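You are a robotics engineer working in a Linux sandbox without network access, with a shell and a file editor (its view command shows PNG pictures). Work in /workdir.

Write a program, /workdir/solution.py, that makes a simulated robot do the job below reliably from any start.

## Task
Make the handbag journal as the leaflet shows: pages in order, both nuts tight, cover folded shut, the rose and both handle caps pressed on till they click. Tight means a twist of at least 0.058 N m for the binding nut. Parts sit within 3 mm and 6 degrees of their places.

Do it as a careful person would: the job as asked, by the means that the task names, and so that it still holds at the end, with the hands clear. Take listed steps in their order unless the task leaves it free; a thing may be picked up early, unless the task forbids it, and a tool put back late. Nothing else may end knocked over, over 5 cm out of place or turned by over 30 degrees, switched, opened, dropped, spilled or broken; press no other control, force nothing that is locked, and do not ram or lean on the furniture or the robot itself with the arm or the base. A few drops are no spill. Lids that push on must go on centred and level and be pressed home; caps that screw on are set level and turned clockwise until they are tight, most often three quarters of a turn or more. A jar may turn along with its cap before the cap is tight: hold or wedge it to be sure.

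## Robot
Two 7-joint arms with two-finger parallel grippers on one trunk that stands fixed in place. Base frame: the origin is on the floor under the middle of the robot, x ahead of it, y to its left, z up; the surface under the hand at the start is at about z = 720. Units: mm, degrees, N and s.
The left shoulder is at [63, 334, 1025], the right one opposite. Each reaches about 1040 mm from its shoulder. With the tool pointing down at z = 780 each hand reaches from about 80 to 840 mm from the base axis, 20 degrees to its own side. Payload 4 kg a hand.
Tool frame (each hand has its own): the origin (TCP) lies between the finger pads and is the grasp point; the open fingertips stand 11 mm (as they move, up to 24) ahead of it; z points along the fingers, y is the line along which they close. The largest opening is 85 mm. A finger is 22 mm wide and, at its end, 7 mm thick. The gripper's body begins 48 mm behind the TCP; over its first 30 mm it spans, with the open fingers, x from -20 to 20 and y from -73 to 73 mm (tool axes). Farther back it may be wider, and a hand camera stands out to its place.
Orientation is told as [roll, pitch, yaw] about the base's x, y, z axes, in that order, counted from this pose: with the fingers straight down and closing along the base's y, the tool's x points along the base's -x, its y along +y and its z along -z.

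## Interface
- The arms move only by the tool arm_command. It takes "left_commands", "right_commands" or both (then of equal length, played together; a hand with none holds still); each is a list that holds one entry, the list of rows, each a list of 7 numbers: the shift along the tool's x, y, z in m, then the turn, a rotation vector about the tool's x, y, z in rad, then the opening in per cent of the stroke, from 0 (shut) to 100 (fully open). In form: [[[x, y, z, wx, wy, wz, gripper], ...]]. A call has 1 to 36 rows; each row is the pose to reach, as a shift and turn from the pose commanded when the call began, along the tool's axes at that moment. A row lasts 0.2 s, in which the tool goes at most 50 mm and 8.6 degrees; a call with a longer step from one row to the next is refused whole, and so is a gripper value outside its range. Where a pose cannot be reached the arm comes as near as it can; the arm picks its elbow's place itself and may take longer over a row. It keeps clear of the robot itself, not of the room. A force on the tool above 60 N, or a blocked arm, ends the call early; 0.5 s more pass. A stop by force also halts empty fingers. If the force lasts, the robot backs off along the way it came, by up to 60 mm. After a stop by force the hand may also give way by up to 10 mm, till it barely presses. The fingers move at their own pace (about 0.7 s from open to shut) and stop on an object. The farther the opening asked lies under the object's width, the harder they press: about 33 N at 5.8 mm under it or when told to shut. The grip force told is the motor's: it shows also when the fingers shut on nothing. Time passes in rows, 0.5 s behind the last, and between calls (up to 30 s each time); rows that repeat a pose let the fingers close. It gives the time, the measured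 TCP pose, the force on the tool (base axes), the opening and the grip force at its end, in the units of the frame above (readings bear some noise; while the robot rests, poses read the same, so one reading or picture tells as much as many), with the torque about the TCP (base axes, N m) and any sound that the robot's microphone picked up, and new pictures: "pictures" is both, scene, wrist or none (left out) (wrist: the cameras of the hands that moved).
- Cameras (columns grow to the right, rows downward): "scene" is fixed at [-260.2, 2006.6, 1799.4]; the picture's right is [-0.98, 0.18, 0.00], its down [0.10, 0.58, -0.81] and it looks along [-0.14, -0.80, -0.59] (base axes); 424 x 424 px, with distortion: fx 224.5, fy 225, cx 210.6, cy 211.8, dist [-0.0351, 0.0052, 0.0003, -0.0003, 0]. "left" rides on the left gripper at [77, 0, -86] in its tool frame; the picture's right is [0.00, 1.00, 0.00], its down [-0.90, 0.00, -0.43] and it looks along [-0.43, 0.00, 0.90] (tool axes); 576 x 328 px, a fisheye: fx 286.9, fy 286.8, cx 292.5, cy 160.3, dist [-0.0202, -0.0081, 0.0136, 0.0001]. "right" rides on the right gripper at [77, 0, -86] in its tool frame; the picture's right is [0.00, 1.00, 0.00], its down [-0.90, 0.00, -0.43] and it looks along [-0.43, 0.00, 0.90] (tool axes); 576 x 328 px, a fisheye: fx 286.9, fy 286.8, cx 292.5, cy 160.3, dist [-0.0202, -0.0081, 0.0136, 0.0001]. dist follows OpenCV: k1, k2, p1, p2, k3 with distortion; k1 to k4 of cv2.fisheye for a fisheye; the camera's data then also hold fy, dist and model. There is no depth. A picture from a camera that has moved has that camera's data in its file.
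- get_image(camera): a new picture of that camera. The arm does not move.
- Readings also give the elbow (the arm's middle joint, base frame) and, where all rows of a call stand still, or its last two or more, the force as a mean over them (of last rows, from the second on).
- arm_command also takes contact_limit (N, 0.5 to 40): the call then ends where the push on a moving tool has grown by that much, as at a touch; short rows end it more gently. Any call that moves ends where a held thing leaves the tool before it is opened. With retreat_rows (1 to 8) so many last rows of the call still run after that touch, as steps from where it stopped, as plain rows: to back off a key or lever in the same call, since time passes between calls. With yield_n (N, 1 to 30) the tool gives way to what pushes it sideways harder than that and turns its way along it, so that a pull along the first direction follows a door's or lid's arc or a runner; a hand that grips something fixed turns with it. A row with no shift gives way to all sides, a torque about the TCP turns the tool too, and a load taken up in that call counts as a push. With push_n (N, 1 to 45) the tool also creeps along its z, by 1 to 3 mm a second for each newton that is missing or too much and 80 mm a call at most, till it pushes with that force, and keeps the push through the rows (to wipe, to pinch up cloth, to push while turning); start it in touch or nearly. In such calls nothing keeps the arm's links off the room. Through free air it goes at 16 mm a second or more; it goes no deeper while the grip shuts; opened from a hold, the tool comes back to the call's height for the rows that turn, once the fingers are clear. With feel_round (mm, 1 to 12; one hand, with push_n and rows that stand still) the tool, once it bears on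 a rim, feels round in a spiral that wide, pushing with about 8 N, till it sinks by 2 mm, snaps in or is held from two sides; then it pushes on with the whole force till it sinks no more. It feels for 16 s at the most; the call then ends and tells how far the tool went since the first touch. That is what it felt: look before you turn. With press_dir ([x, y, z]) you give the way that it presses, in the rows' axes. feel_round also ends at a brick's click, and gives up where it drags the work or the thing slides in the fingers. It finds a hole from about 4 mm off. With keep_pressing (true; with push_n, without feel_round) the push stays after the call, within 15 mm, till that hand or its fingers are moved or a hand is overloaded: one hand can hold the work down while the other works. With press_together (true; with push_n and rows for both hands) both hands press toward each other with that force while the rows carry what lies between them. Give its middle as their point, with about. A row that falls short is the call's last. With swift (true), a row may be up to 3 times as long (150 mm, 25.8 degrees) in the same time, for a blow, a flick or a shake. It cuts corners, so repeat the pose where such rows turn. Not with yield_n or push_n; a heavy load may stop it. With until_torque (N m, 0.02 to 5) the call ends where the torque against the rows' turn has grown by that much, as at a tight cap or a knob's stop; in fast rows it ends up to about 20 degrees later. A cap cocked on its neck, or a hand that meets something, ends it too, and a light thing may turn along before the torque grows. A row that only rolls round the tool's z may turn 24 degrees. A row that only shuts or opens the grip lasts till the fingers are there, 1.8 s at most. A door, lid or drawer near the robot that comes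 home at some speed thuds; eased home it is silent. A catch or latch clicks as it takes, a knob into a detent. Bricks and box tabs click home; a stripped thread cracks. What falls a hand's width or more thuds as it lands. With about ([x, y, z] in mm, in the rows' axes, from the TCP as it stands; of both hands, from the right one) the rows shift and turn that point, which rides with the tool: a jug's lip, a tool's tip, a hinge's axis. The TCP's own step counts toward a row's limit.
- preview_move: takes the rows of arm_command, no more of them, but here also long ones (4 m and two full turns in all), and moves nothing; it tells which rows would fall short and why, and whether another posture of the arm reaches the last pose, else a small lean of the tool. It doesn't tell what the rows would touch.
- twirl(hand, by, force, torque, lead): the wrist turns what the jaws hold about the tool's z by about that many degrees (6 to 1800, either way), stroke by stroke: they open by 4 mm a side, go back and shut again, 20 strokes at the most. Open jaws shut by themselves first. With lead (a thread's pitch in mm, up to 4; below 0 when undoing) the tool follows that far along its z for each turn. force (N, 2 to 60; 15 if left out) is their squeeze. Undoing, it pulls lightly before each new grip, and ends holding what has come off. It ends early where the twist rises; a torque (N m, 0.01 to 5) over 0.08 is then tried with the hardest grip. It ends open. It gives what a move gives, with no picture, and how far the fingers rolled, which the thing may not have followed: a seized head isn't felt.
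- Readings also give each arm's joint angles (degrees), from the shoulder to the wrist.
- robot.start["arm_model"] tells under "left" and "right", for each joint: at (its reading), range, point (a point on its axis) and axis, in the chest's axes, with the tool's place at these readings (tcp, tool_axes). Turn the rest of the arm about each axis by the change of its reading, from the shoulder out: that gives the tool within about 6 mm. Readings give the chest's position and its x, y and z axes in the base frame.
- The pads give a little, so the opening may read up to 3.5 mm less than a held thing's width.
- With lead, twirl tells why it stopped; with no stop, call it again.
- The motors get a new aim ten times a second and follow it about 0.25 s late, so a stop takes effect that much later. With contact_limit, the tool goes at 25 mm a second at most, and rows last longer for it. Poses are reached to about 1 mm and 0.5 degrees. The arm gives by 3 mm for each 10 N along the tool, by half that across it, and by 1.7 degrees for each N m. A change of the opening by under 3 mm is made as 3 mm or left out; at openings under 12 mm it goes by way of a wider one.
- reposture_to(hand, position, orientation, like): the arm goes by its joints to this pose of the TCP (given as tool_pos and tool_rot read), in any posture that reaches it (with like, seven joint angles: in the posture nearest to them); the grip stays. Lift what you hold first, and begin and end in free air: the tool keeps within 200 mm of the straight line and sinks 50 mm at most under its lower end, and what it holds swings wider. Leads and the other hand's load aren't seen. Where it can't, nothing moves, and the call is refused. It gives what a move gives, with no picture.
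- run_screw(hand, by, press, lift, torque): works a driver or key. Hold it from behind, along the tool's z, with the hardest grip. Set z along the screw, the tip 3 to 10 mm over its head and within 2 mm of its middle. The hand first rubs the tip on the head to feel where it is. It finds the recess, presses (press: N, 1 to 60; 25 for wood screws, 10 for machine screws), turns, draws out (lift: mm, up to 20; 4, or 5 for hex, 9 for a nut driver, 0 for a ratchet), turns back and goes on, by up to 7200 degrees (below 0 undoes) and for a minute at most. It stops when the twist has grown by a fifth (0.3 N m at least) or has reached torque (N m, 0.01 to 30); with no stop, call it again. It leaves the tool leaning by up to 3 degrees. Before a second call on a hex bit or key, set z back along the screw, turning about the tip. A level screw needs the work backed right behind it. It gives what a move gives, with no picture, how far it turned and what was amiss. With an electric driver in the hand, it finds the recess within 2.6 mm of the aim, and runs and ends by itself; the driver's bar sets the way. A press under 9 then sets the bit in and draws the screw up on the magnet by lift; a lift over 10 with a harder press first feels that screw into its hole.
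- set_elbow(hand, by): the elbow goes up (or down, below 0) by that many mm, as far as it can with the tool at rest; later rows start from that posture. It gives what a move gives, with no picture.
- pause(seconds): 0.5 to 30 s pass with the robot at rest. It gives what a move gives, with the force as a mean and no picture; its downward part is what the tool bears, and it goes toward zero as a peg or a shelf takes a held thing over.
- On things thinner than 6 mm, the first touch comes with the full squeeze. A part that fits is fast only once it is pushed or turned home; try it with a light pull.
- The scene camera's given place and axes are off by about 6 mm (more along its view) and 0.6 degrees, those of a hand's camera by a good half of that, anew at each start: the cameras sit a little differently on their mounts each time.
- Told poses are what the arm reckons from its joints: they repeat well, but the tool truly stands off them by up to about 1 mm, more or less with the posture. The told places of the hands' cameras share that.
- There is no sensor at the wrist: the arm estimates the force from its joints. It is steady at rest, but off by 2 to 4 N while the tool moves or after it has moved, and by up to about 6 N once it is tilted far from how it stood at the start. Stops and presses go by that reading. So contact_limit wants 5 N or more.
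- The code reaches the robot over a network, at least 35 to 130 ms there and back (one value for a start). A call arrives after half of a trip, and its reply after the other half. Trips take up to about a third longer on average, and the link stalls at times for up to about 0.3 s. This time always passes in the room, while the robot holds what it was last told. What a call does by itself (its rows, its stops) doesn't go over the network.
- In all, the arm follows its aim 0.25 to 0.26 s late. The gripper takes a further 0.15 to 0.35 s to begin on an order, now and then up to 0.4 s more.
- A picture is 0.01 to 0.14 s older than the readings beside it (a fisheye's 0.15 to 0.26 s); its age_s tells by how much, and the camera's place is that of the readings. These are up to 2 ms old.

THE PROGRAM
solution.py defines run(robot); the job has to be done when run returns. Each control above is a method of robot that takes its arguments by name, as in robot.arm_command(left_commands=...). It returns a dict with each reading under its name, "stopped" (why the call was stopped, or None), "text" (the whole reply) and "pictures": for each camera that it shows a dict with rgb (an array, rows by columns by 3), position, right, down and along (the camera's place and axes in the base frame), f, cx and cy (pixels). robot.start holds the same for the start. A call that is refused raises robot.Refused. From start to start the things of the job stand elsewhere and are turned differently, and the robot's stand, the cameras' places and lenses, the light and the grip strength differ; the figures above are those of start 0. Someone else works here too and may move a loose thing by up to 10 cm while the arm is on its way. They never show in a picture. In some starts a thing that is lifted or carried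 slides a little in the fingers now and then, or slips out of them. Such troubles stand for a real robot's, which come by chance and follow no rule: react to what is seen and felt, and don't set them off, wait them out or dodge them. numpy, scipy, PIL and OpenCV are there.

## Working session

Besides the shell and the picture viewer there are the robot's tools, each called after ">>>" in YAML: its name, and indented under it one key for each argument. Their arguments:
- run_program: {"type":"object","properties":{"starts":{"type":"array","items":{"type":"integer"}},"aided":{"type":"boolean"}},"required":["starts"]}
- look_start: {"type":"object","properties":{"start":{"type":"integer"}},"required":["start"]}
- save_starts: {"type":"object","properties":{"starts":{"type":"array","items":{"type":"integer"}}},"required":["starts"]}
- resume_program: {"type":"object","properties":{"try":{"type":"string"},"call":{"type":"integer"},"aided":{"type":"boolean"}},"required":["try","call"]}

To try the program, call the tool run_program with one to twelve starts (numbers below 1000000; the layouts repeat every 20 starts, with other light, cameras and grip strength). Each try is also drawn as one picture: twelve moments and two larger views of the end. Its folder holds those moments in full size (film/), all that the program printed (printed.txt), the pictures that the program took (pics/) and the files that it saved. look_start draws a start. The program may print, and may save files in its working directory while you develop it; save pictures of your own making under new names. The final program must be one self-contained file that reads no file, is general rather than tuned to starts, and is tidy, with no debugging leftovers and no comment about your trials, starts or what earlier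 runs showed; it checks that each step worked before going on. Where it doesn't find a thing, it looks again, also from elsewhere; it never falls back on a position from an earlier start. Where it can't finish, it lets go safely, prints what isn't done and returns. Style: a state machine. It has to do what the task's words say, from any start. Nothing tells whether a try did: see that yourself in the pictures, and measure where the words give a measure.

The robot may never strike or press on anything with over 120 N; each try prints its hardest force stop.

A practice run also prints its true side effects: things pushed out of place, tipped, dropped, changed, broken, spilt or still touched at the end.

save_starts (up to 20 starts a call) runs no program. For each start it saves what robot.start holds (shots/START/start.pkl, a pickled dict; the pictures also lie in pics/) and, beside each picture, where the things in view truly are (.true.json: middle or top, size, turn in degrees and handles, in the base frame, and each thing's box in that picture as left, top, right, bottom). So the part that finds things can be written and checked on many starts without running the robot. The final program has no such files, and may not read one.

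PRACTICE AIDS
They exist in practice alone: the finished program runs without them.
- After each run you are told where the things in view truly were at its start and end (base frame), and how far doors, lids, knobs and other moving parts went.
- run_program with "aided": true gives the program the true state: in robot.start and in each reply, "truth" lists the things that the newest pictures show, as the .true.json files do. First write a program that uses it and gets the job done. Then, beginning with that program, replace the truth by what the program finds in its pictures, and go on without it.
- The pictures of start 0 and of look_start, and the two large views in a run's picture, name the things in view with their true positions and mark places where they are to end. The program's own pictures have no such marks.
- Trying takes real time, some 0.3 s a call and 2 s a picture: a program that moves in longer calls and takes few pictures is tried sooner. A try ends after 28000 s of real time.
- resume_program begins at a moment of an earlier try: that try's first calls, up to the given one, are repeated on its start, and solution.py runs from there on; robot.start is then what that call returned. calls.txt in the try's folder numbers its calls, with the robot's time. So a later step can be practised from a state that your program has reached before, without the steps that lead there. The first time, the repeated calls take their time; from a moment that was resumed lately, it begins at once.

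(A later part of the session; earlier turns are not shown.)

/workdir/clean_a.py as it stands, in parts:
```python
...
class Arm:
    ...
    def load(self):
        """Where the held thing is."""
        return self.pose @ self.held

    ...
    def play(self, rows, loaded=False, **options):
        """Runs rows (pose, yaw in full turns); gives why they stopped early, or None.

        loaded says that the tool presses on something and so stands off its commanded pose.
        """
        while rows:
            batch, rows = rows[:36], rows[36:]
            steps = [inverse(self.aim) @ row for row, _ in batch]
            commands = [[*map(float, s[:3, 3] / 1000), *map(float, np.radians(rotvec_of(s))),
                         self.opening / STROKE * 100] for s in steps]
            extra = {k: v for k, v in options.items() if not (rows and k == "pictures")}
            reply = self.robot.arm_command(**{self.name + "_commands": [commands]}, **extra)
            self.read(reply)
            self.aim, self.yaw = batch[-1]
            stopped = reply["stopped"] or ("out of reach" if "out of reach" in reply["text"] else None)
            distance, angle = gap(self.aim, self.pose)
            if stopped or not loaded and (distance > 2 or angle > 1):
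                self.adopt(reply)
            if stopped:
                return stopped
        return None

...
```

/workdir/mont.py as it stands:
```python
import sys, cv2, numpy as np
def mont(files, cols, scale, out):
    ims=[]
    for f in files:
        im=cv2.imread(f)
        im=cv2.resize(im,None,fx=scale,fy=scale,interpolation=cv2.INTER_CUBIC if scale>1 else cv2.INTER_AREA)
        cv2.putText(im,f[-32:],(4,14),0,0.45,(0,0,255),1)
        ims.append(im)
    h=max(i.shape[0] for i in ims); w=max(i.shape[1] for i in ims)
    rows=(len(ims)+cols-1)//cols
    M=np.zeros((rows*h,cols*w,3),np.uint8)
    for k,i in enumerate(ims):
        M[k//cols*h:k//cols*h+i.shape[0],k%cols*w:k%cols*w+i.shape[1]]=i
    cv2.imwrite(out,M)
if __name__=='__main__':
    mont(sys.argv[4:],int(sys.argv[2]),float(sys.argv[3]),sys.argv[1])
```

View /workdir/runs/042_start262/film.png

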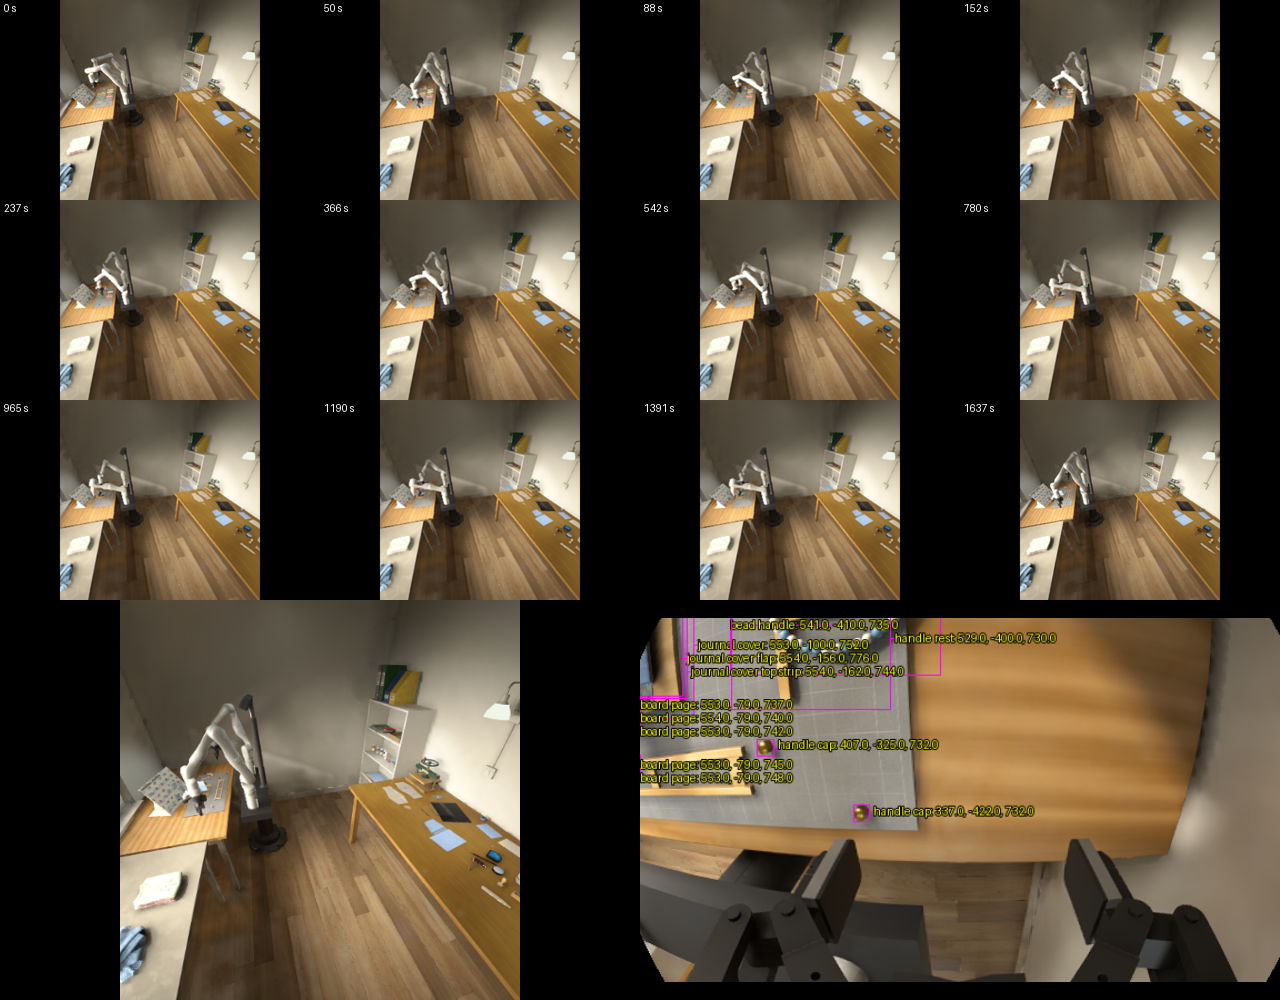

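```bash
cd /workdir; python3 mont.py view/a.png 2 1.3 runs/042_start262/pics/{422,442,462,876}_right.png $(ls runs/042_start264/pics/*right.png | sed -n '9,10p'); for f in 422 442 462 481 876; do python3 -c "
import json;d=json.load(open('runs/042_start262/pics/${f}_right.json'));print(d['position'],d['along'])"; done; ls runs/042_start264/pics/*right.png | tr '\n' ' '; tail -n +365 runs/042_start262/calls.txt | head -60 | tr '\n' ';' | sed 's/arm_command//g'
```

```text
[593.5, -228.0, 822.7] [-0.4355, 0.7757, -0.4567]
[594.2, -232.9, 826.5] [-0.4275, 0.7823, -0.453]
[594.7, -232.4, 825.3] [-0.436, 0.7808, -0.4474]
[595.0, -232.4, 825.2] [-0.4333, 0.7808, -0.4502]
[595.8, -232.1, 819.6] [-0.4352, 0.7799, -0.45]
runs/042_start264/pics/000_right.png runs/042_start264/pics/009_right.png runs/042_start264/pics/011_right.png runs/042_start264/pics/012_right.png runs/042_start264/pics/013_right.png runs/042_start264/pics/015_right.png runs/042_start264/pics/017_right.png runs/042_start264/pics/020_right.png runs/042_start264/pics/331_right.png runs/042_start264/pics/333_right.png runs/042_start264/pics/354_right.png runs/042_start264/pics/409_right.png runs/042_start264/pics/441_right.png runs/042_start264/pics/442_right.png runs/042_start264/pics/444_right.png runs/042_start264/pics/451_right.png runs/042_start264/pics/459_right.png runs/042_start264/pics/460_right.png runs/042_start264/pics/462_right.png runs/042_start264/pics/465_right.png runs/042_start264/pics/468_right.png runs/042_start264/pics/475_right.png runs/042_start264/pics/486_right.png runs/042_start264/pics/487_right.png runs/042_start264/pics/489_right.png runs/042_start264/pics/492_right.png runs/042_start264/pics/495_right.png runs/042_start264/pics/503_right.png runs/042_start264/pics/523_right.png runs/042_start264/pics/525_right.png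 runs/042_start264/pics/528_right.png 365 796.7 s ;366 798.2 s ;367 799.1 s ;368 802.0 s ;369 803.2 s ;370 804.3 s ;371 809.5 s ;372 810.8 s ;373 812.4 s ;374 813.8 s ;375 815.7 s ;376 816.8 s ;377 818.2 s ;378 820.1 s ;379 821.1 s ;380 822.2 s ;381 825.6 s ;382 831.7 s ;383 833.1 s ;384 834.6 s ;385 836.0 s ;386 837.0 s ;387 838.6 s ;388 839.7 s ;389 840.9 s ;390 845.8 s ;391 847.2 s ;392 848.8 s ;393 850.1 s ;394 851.5 s ;395 852.4 s ;396 853.8 s ;397 855.9 s ;398 856.8 s ;399 858.0 s ;400 861.3 s ;401 866.7 s ;402 868.1 s ;403 869.1 s ;404 870.5 s ;405 871.5 s ;406 873.1 s ;407 874.3 s ;408 875.5 s ;409 880.5 s ;410 881.8 s ;411 883.4 s ;412 884.8 s ;413 886.2 s ;414 887.1 s ;415 888.5 s ;416 890.2 s ;417 891.4 s ;418 894.8 s ;419 900.1 s ;420 901.1 s ;421 902.0 s ;422 903.0 s ;423 903.9 s ;424 905.5 s ;
```

```bash
cd /workdir; python3 mont.py view/a.png 2 1.3 runs/042_start262/pics/{422,442,462,876}_right.png runs/042_start264/pics/409_right.png runs/042_start262/pics/369_right.png
```

```text
(no output)
```

View /workdir/view/a.png

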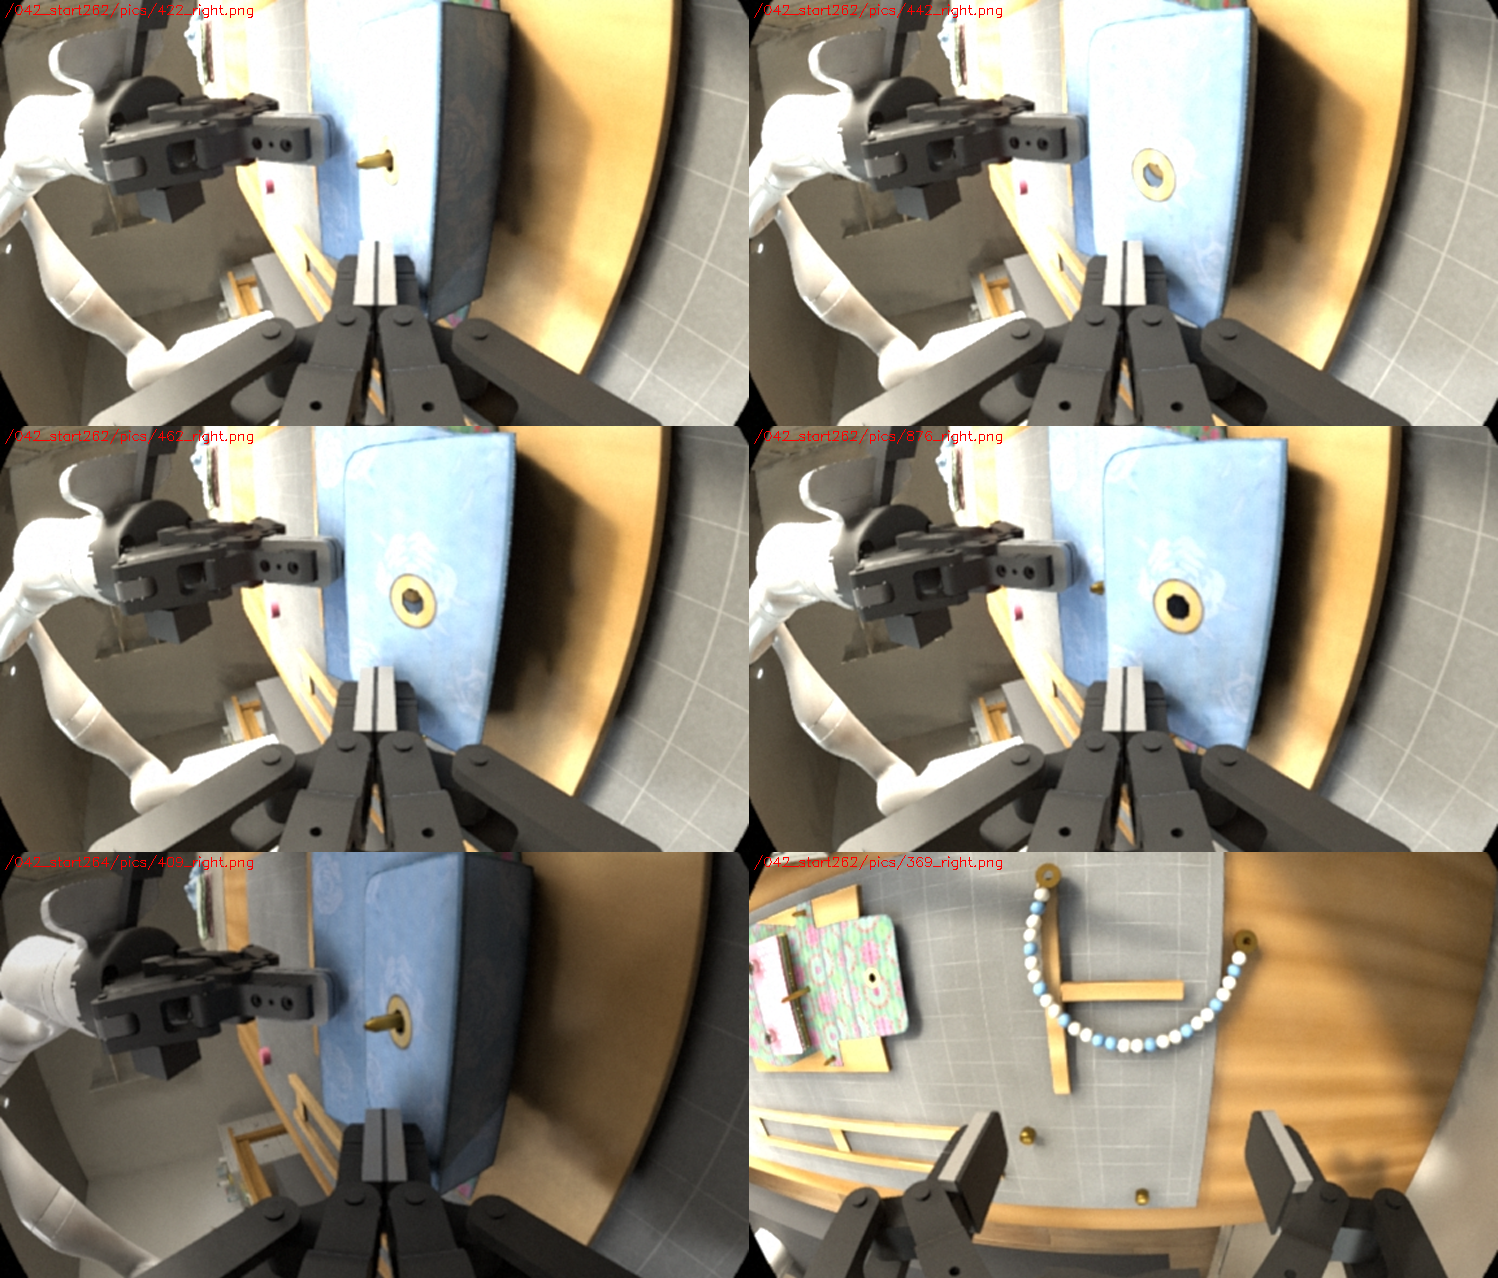

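```bash
cd /workdir; sed -n 1,108p src/e3_handle.py | grep -n "PRESSED_FLAP" -B22 -A32 | cut -d- -f2- | head -80; cat dev.py | head -50
```

```text
            handle = adjust(handle, lambda placed: 0.5 * mark_errors(marks, placed), sigma)
    handle, met = max((fit_edges(views, start, handle_shape, sigma, (2, 1.5, 1, 0.8)) for start in (guess, handle)),
                      key=lambda fit: fit[1])
    return handle if met > 0.7 and locate(views, handle, handle_shape, 0.5)[1] > 0.18 else None


def mirrored(edges, step):
    """An outline of straight edges and their mirror images on the other side of the cover."""
    return np.concatenate([segment(*np.multiply(edge, (1, side, 1)), step) for edge in edges for side in (1, -1)])


def flap_edges(sag):
    """The shut flap's outline; sag is the slope at which a finger presses it down."""
    edges = (((-51.7, 1), (-51.7, 48)), ((-49, 49.9), (-3, 47.2)), ((6.4, 2), (6.4, 36)))
    return mirrored([[(u, v, 27.8 - sag * (u - STRIP_HINGE)) for u, v in edge] for edge in edges], 2.0)


def panel_edges(sag):
    return np.concatenate([flap_edges(sag), mirrored([((47, 75.9, 25.8), (-40, 52.8, 25.8 - 87 * sag))], 3.0)])


SAG = 0.12
 29 * SAG), 8.2, 60)])
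EAR_EDGES = mirrored((((-20.3, 66.3, 0), (-23.2, 75.5, 0)), ((-25, 76.5, 0), (-42, 76.5, 0)),
                      ((-43.6, 75.5, 0), (-44.7, 64.3, 0))), 1.0)
PIN_SHAPE = turned_shape([(2.5, 6), (2.5, PIN_HEIGHT - 2.5), (1.4, PIN_HEIGHT)], [(1.4, PIN_HEIGHT, 90, 90)])
ROSE_SHAPE = copies(ROSE.shape, [CLASP_POST + UP * ROSE_HOME])


def ear_shape(eye):
    return np.concatenate([EAR_EDGES, copies(PIN_SHAPE, EAR_PINS)(eye)[::2]])


def fit_bag(view, bag, clasped, reach):
    """The folded bag's pose near a guess, or None; till the rose is on, a finger presses it shut.

    The panels give its direction. As they have some play, its place comes from the rose or the ears.
    """
    panels, anchor = (panel_edges(0), ROSE_SHAPE) if clasped else (panel_edges(SAG), ear_shape)
    bag, _ = locate([view], bag, lambda eye: panels, reach, reach / 24, np.linspace(-1, 1, 41) * min(reach / 2, 45))
    bag, _ = fit_edges([view], bag, lambda eye: panels, ON_LEVEL, (3, 1.5, 1.0))
    if locate([view], bag, lambda eye: panels, 0.5)[1] < 0.3:
        return None
    bag, _ = locate([view], bag, anchor, 3, 0.25)
    bag, met = fit_edges([view], bag, anchor, (3, 3, 0, 0, 0, 1), (0.7,))
    return bag if met > 0.5 else None

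import glob,json,time,sys
exec(''.join(open(f).read() for f in sorted(glob.glob('/workdir/src/[a-e]*.py'))))
np.set_printoptions(suppress=True,linewidth=200,precision=2)
import pickle,re,functools
def campose(d):
    l,_,r=np.linalg.svd([d["right"],d["down"],d["along"]]); return pose(d["position"],(l@r).T)
@functools.lru_cache(None)
def offset(s,h):
    st=pickle.load(open(f'shots/{s}/start.pkl','rb'))
    return (campose(st['pictures'][h])@inverse(CAMERA_MOUNT))[:3,3]-st[h+'_tool_pos']
def load(f,corr=np.zeros(7),width=85.,hand=None):
    d=json.load(open(f[:-4]+'.json')); d['rgb']=cv2.imread(f)[...,::-1].copy()
    if hand is None:
        hand=campose(d)@inverse(CAMERA_MOUNT); m=re.search(r'(?:start|shots/)(\d+)',f)
        if m and int(m[1])<20: hand=moved(hand,-offset(int(m[1]),f[:-4].split('_')[-1]))
    return View(d,hand,width,corr)
def save(ims,cols=1,out='view/a.png',scale=1):
    ims=[np.clip(np.dstack([i]*3) if i.ndim==2 else i,0,255).astype(np.uint8) for i in ims]
    if scale!=1: ims=[cv2.resize(i,None,fx=scale,fy=scale,interpolation=cv2.INTER_CUBIC if scale>1 else cv2.INTER_AREA) for i in ims]
    h=max(i.shape[0] for i in ims); w=max(i.shape[1] for i in ims)
    M=np.zeros(((len(ims)+cols-1)//cols*h,cols*w,3),np.uint8)
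    for k,i in enumerate(ims): M[k//cols*h:k//cols*h+i.shape[0],k%cols*w:k%cols*w+i.shape[1]]=i
    cv2.imwrite(out,M[...,::-1])
def P(m): return None if m is None else (m[:3,3].round(2).tolist(),round(yaw_of(m),2),round(tilt_of(m),2))
def overlay(v,*sets,scale=3,crop=None):
    im=cv2.resize(np.clip(v.rgb,0,255).astype(np.uint8),None,fx=scale,fy=scale,interpolation=cv2.INTER_CUBIC)
    for pts,col in zip(sets,((255,0,0),(0,0,255),(0,200,0),(255,0,255),(0,255,255))):
        for q in v.pixel(np.asarray(pts).reshape(-1,3)): cv2.circle(im,tuple(int(round(x)) for x in (q+.5)*scale-.5),1,col,-1)
    if crop is not None: im=im[crop[1]*scale:crop[3]*scale,crop[0]*scale:crop[2]*scale]
    return im
def pics(run,hand): return sorted(glob.glob(f'runs/{run}/pics/*{hand}.png'))
def toolpose(v): return v.hand
```

```bash
cd /workdir; grep -n "PRESSED_FLAP" src/e3_handle.py; for r in 032 033 034 037; do grep -h -A12 "== FOLD_FLAP" runs/${r}_*/log.txt | grep -c "does not lie shut"; done; awk '/== FOLD_FLAP/{f=1} /== PRESS_ROSE/{f=0} f' runs/032_start205/log.txt | grep "corner\|locate\|XX\|hooked\|==" | cut -c1-170 | head -40
```

```text
84:PRESSED_FLAP = np.concatenate([flap_edges(SAG), circle(CLASP_POST + UP * (28.4 - 29 * SAG), 8.2, 60)])
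4
0
0
0
[373 850s] == FOLD_FLAP real 2652
[381 864s]    hooked right z0 768.5 ([564.3, -61.5, 771.8], -0.3, 131.2) w 56.8 F [1.0, 1.0, -0.4] q [-10, 60, -24, 93, -49, 37, 41]
[389 878s]     corner right -> [-13.73, 30.72, 40.58]
[389 878s]     corner right -> [-13.73, 30.72, 40.58]
[390 883s]     corner right -> [-33.16, 30.84, 31.93]
[391 884s]    locate ['V391'] ([595.7, 59.9, 734.5], 90.1, 0.0) -> [([600.7, 67.9, 734.5], 90.1, 0.0), 0.2]
[391 884s] XX Trouble the flap does not lie shut over the clasp post
[393 888s] == FOLD_FLAP real 2810
[400 899s]    hooked right z0 768.5 ([564.2, -60.7, 771.9], 0.4, 131.1) w 56.4 F [0.3, 2.7, -0.1] q [-11, 61, -26, 92, -46, 37, 38]
[408 914s]     corner right -> [-13.53, 32.65, 40.88]
[408 914s]     corner right -> [-13.53, 32.65, 40.88]
[409 919s]     corner right -> [-33.7, 32.56, 31.71]
[410 920s]    locate ['V410'] ([595.7, 59.9, 734.5], 90.1, 0.0) -> [([601.7, 67.9, 734.5], 90.1, 0.0), 0.21]
[410 920s] XX Trouble the flap does not lie shut over the clasp post
[412 924s] == FOLD_FLAP real 2960
[419 936s]    hooked right z0 768.5 ([563.9, -61.5, 771.9], 0.0, 130.6) w 56.4 F [0.9, -0.1, 0.2] q [-13, 62, -29, 93, -44, 35, 38]
[427 952s]     corner right -> [-13.33, 31.5, 26.76]
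[427 952s]     corner right -> [-13.33, 31.5, 26.76]
[428 957s]     corner right -> [-30.0, 32.18, 27.87]
[429 958s]    locate ['V429'] ([595.7, 59.9, 734.5], 90.1, 0.0) -> [([599.7, 60.9, 734.5], 90.1, 0.0), 0.39]
```

```bash
cd /workdir; ls; wc -l src/*
```

```text
__pycache__
ba.py
base.py
cal6.npy
cal6_0.npy
cal6_1.npy
cam.py
clean_a.py
cover_ortho.png
data.py
dbg.py
dev.py
e1.py
e2.py
e3.py
e4.py
e5.py
e6.py
e7.py
ed.py
fake.py
fits.pkl
folds.py
leads.pkl
lg.sh
m1.py
m2.py
m3.py
mk.sh
mont.py
opt.py
opt_pages.py
opt_plain.py
opt_torture.py
pagecols.pkl
parts_db.py
pics
res.py
rl.py
runs
shots
solution.py
src
src_ctx10a
src_ctx11a
src_ctx11b
src_ctx13a
src_ctx3
src_ctx4
src_ctx5
src_ctx6
src_ctx7
src_ctx8a
src_ctx9a
start0
sub.py
t.py
t1.py
t10.py
t2.py
t3.py
t4.py
t5.py
t6.py
t7.py
t8.py
t9.py
t_acc.py
t_cap238.py
t_caps.py
t_col.py
t_drops.py
t_h.py
t_held.py
t_held2.py
t_held3.py
t_keep.py
t_leads.py
t_leads2.py
t_lev.py
t_pins.py
t_pins2.py
t_prop.py
t_prop2.py
t_reach.py
t_reg.py
t_ret.py
t_rose.py
t_stack.py
tab.py
tr.py
view
x1.py
x2.py
   139 src/a_geom.py
    48 src/b_kit.py
   155 src/c_view.py
   138 src/d_cover.py
   230 src/e1_edges.py
   183 src/e2_parts.py
   108 src/e3_handle.py
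   289 src/f_arm.py
   542 src/g_bench.py
   342 src/h_job.py
  2174 total
Run 032: starts 200-211 unaided debug (opt_plain.py), src_ctx9a
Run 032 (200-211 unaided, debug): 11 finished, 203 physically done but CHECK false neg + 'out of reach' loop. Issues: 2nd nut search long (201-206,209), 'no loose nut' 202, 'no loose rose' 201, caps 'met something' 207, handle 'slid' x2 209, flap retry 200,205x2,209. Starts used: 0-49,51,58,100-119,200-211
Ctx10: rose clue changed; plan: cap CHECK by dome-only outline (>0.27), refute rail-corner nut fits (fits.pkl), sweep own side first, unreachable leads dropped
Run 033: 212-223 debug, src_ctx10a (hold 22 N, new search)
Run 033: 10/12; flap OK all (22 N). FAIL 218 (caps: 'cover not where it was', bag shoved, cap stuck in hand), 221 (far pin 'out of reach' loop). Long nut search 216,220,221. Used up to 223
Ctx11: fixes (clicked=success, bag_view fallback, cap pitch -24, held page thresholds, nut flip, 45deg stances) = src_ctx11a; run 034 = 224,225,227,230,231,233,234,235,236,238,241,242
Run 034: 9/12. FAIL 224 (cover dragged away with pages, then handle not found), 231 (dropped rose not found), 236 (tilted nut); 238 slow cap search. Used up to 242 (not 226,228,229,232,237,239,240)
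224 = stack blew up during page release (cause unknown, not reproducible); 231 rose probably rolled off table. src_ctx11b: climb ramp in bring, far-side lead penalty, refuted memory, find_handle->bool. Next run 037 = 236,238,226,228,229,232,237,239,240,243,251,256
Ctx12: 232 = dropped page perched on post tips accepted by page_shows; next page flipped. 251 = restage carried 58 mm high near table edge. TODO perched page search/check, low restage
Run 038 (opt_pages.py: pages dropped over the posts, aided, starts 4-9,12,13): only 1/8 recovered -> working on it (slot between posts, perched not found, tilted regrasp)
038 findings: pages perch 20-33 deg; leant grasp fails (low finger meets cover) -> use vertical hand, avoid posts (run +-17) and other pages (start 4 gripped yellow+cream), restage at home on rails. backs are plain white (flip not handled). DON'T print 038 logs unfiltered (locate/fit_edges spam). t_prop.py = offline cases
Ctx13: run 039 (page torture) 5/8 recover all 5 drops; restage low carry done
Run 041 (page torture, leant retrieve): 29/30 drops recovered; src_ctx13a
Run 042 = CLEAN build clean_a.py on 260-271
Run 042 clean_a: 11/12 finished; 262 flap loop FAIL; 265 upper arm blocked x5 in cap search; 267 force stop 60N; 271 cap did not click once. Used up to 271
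```

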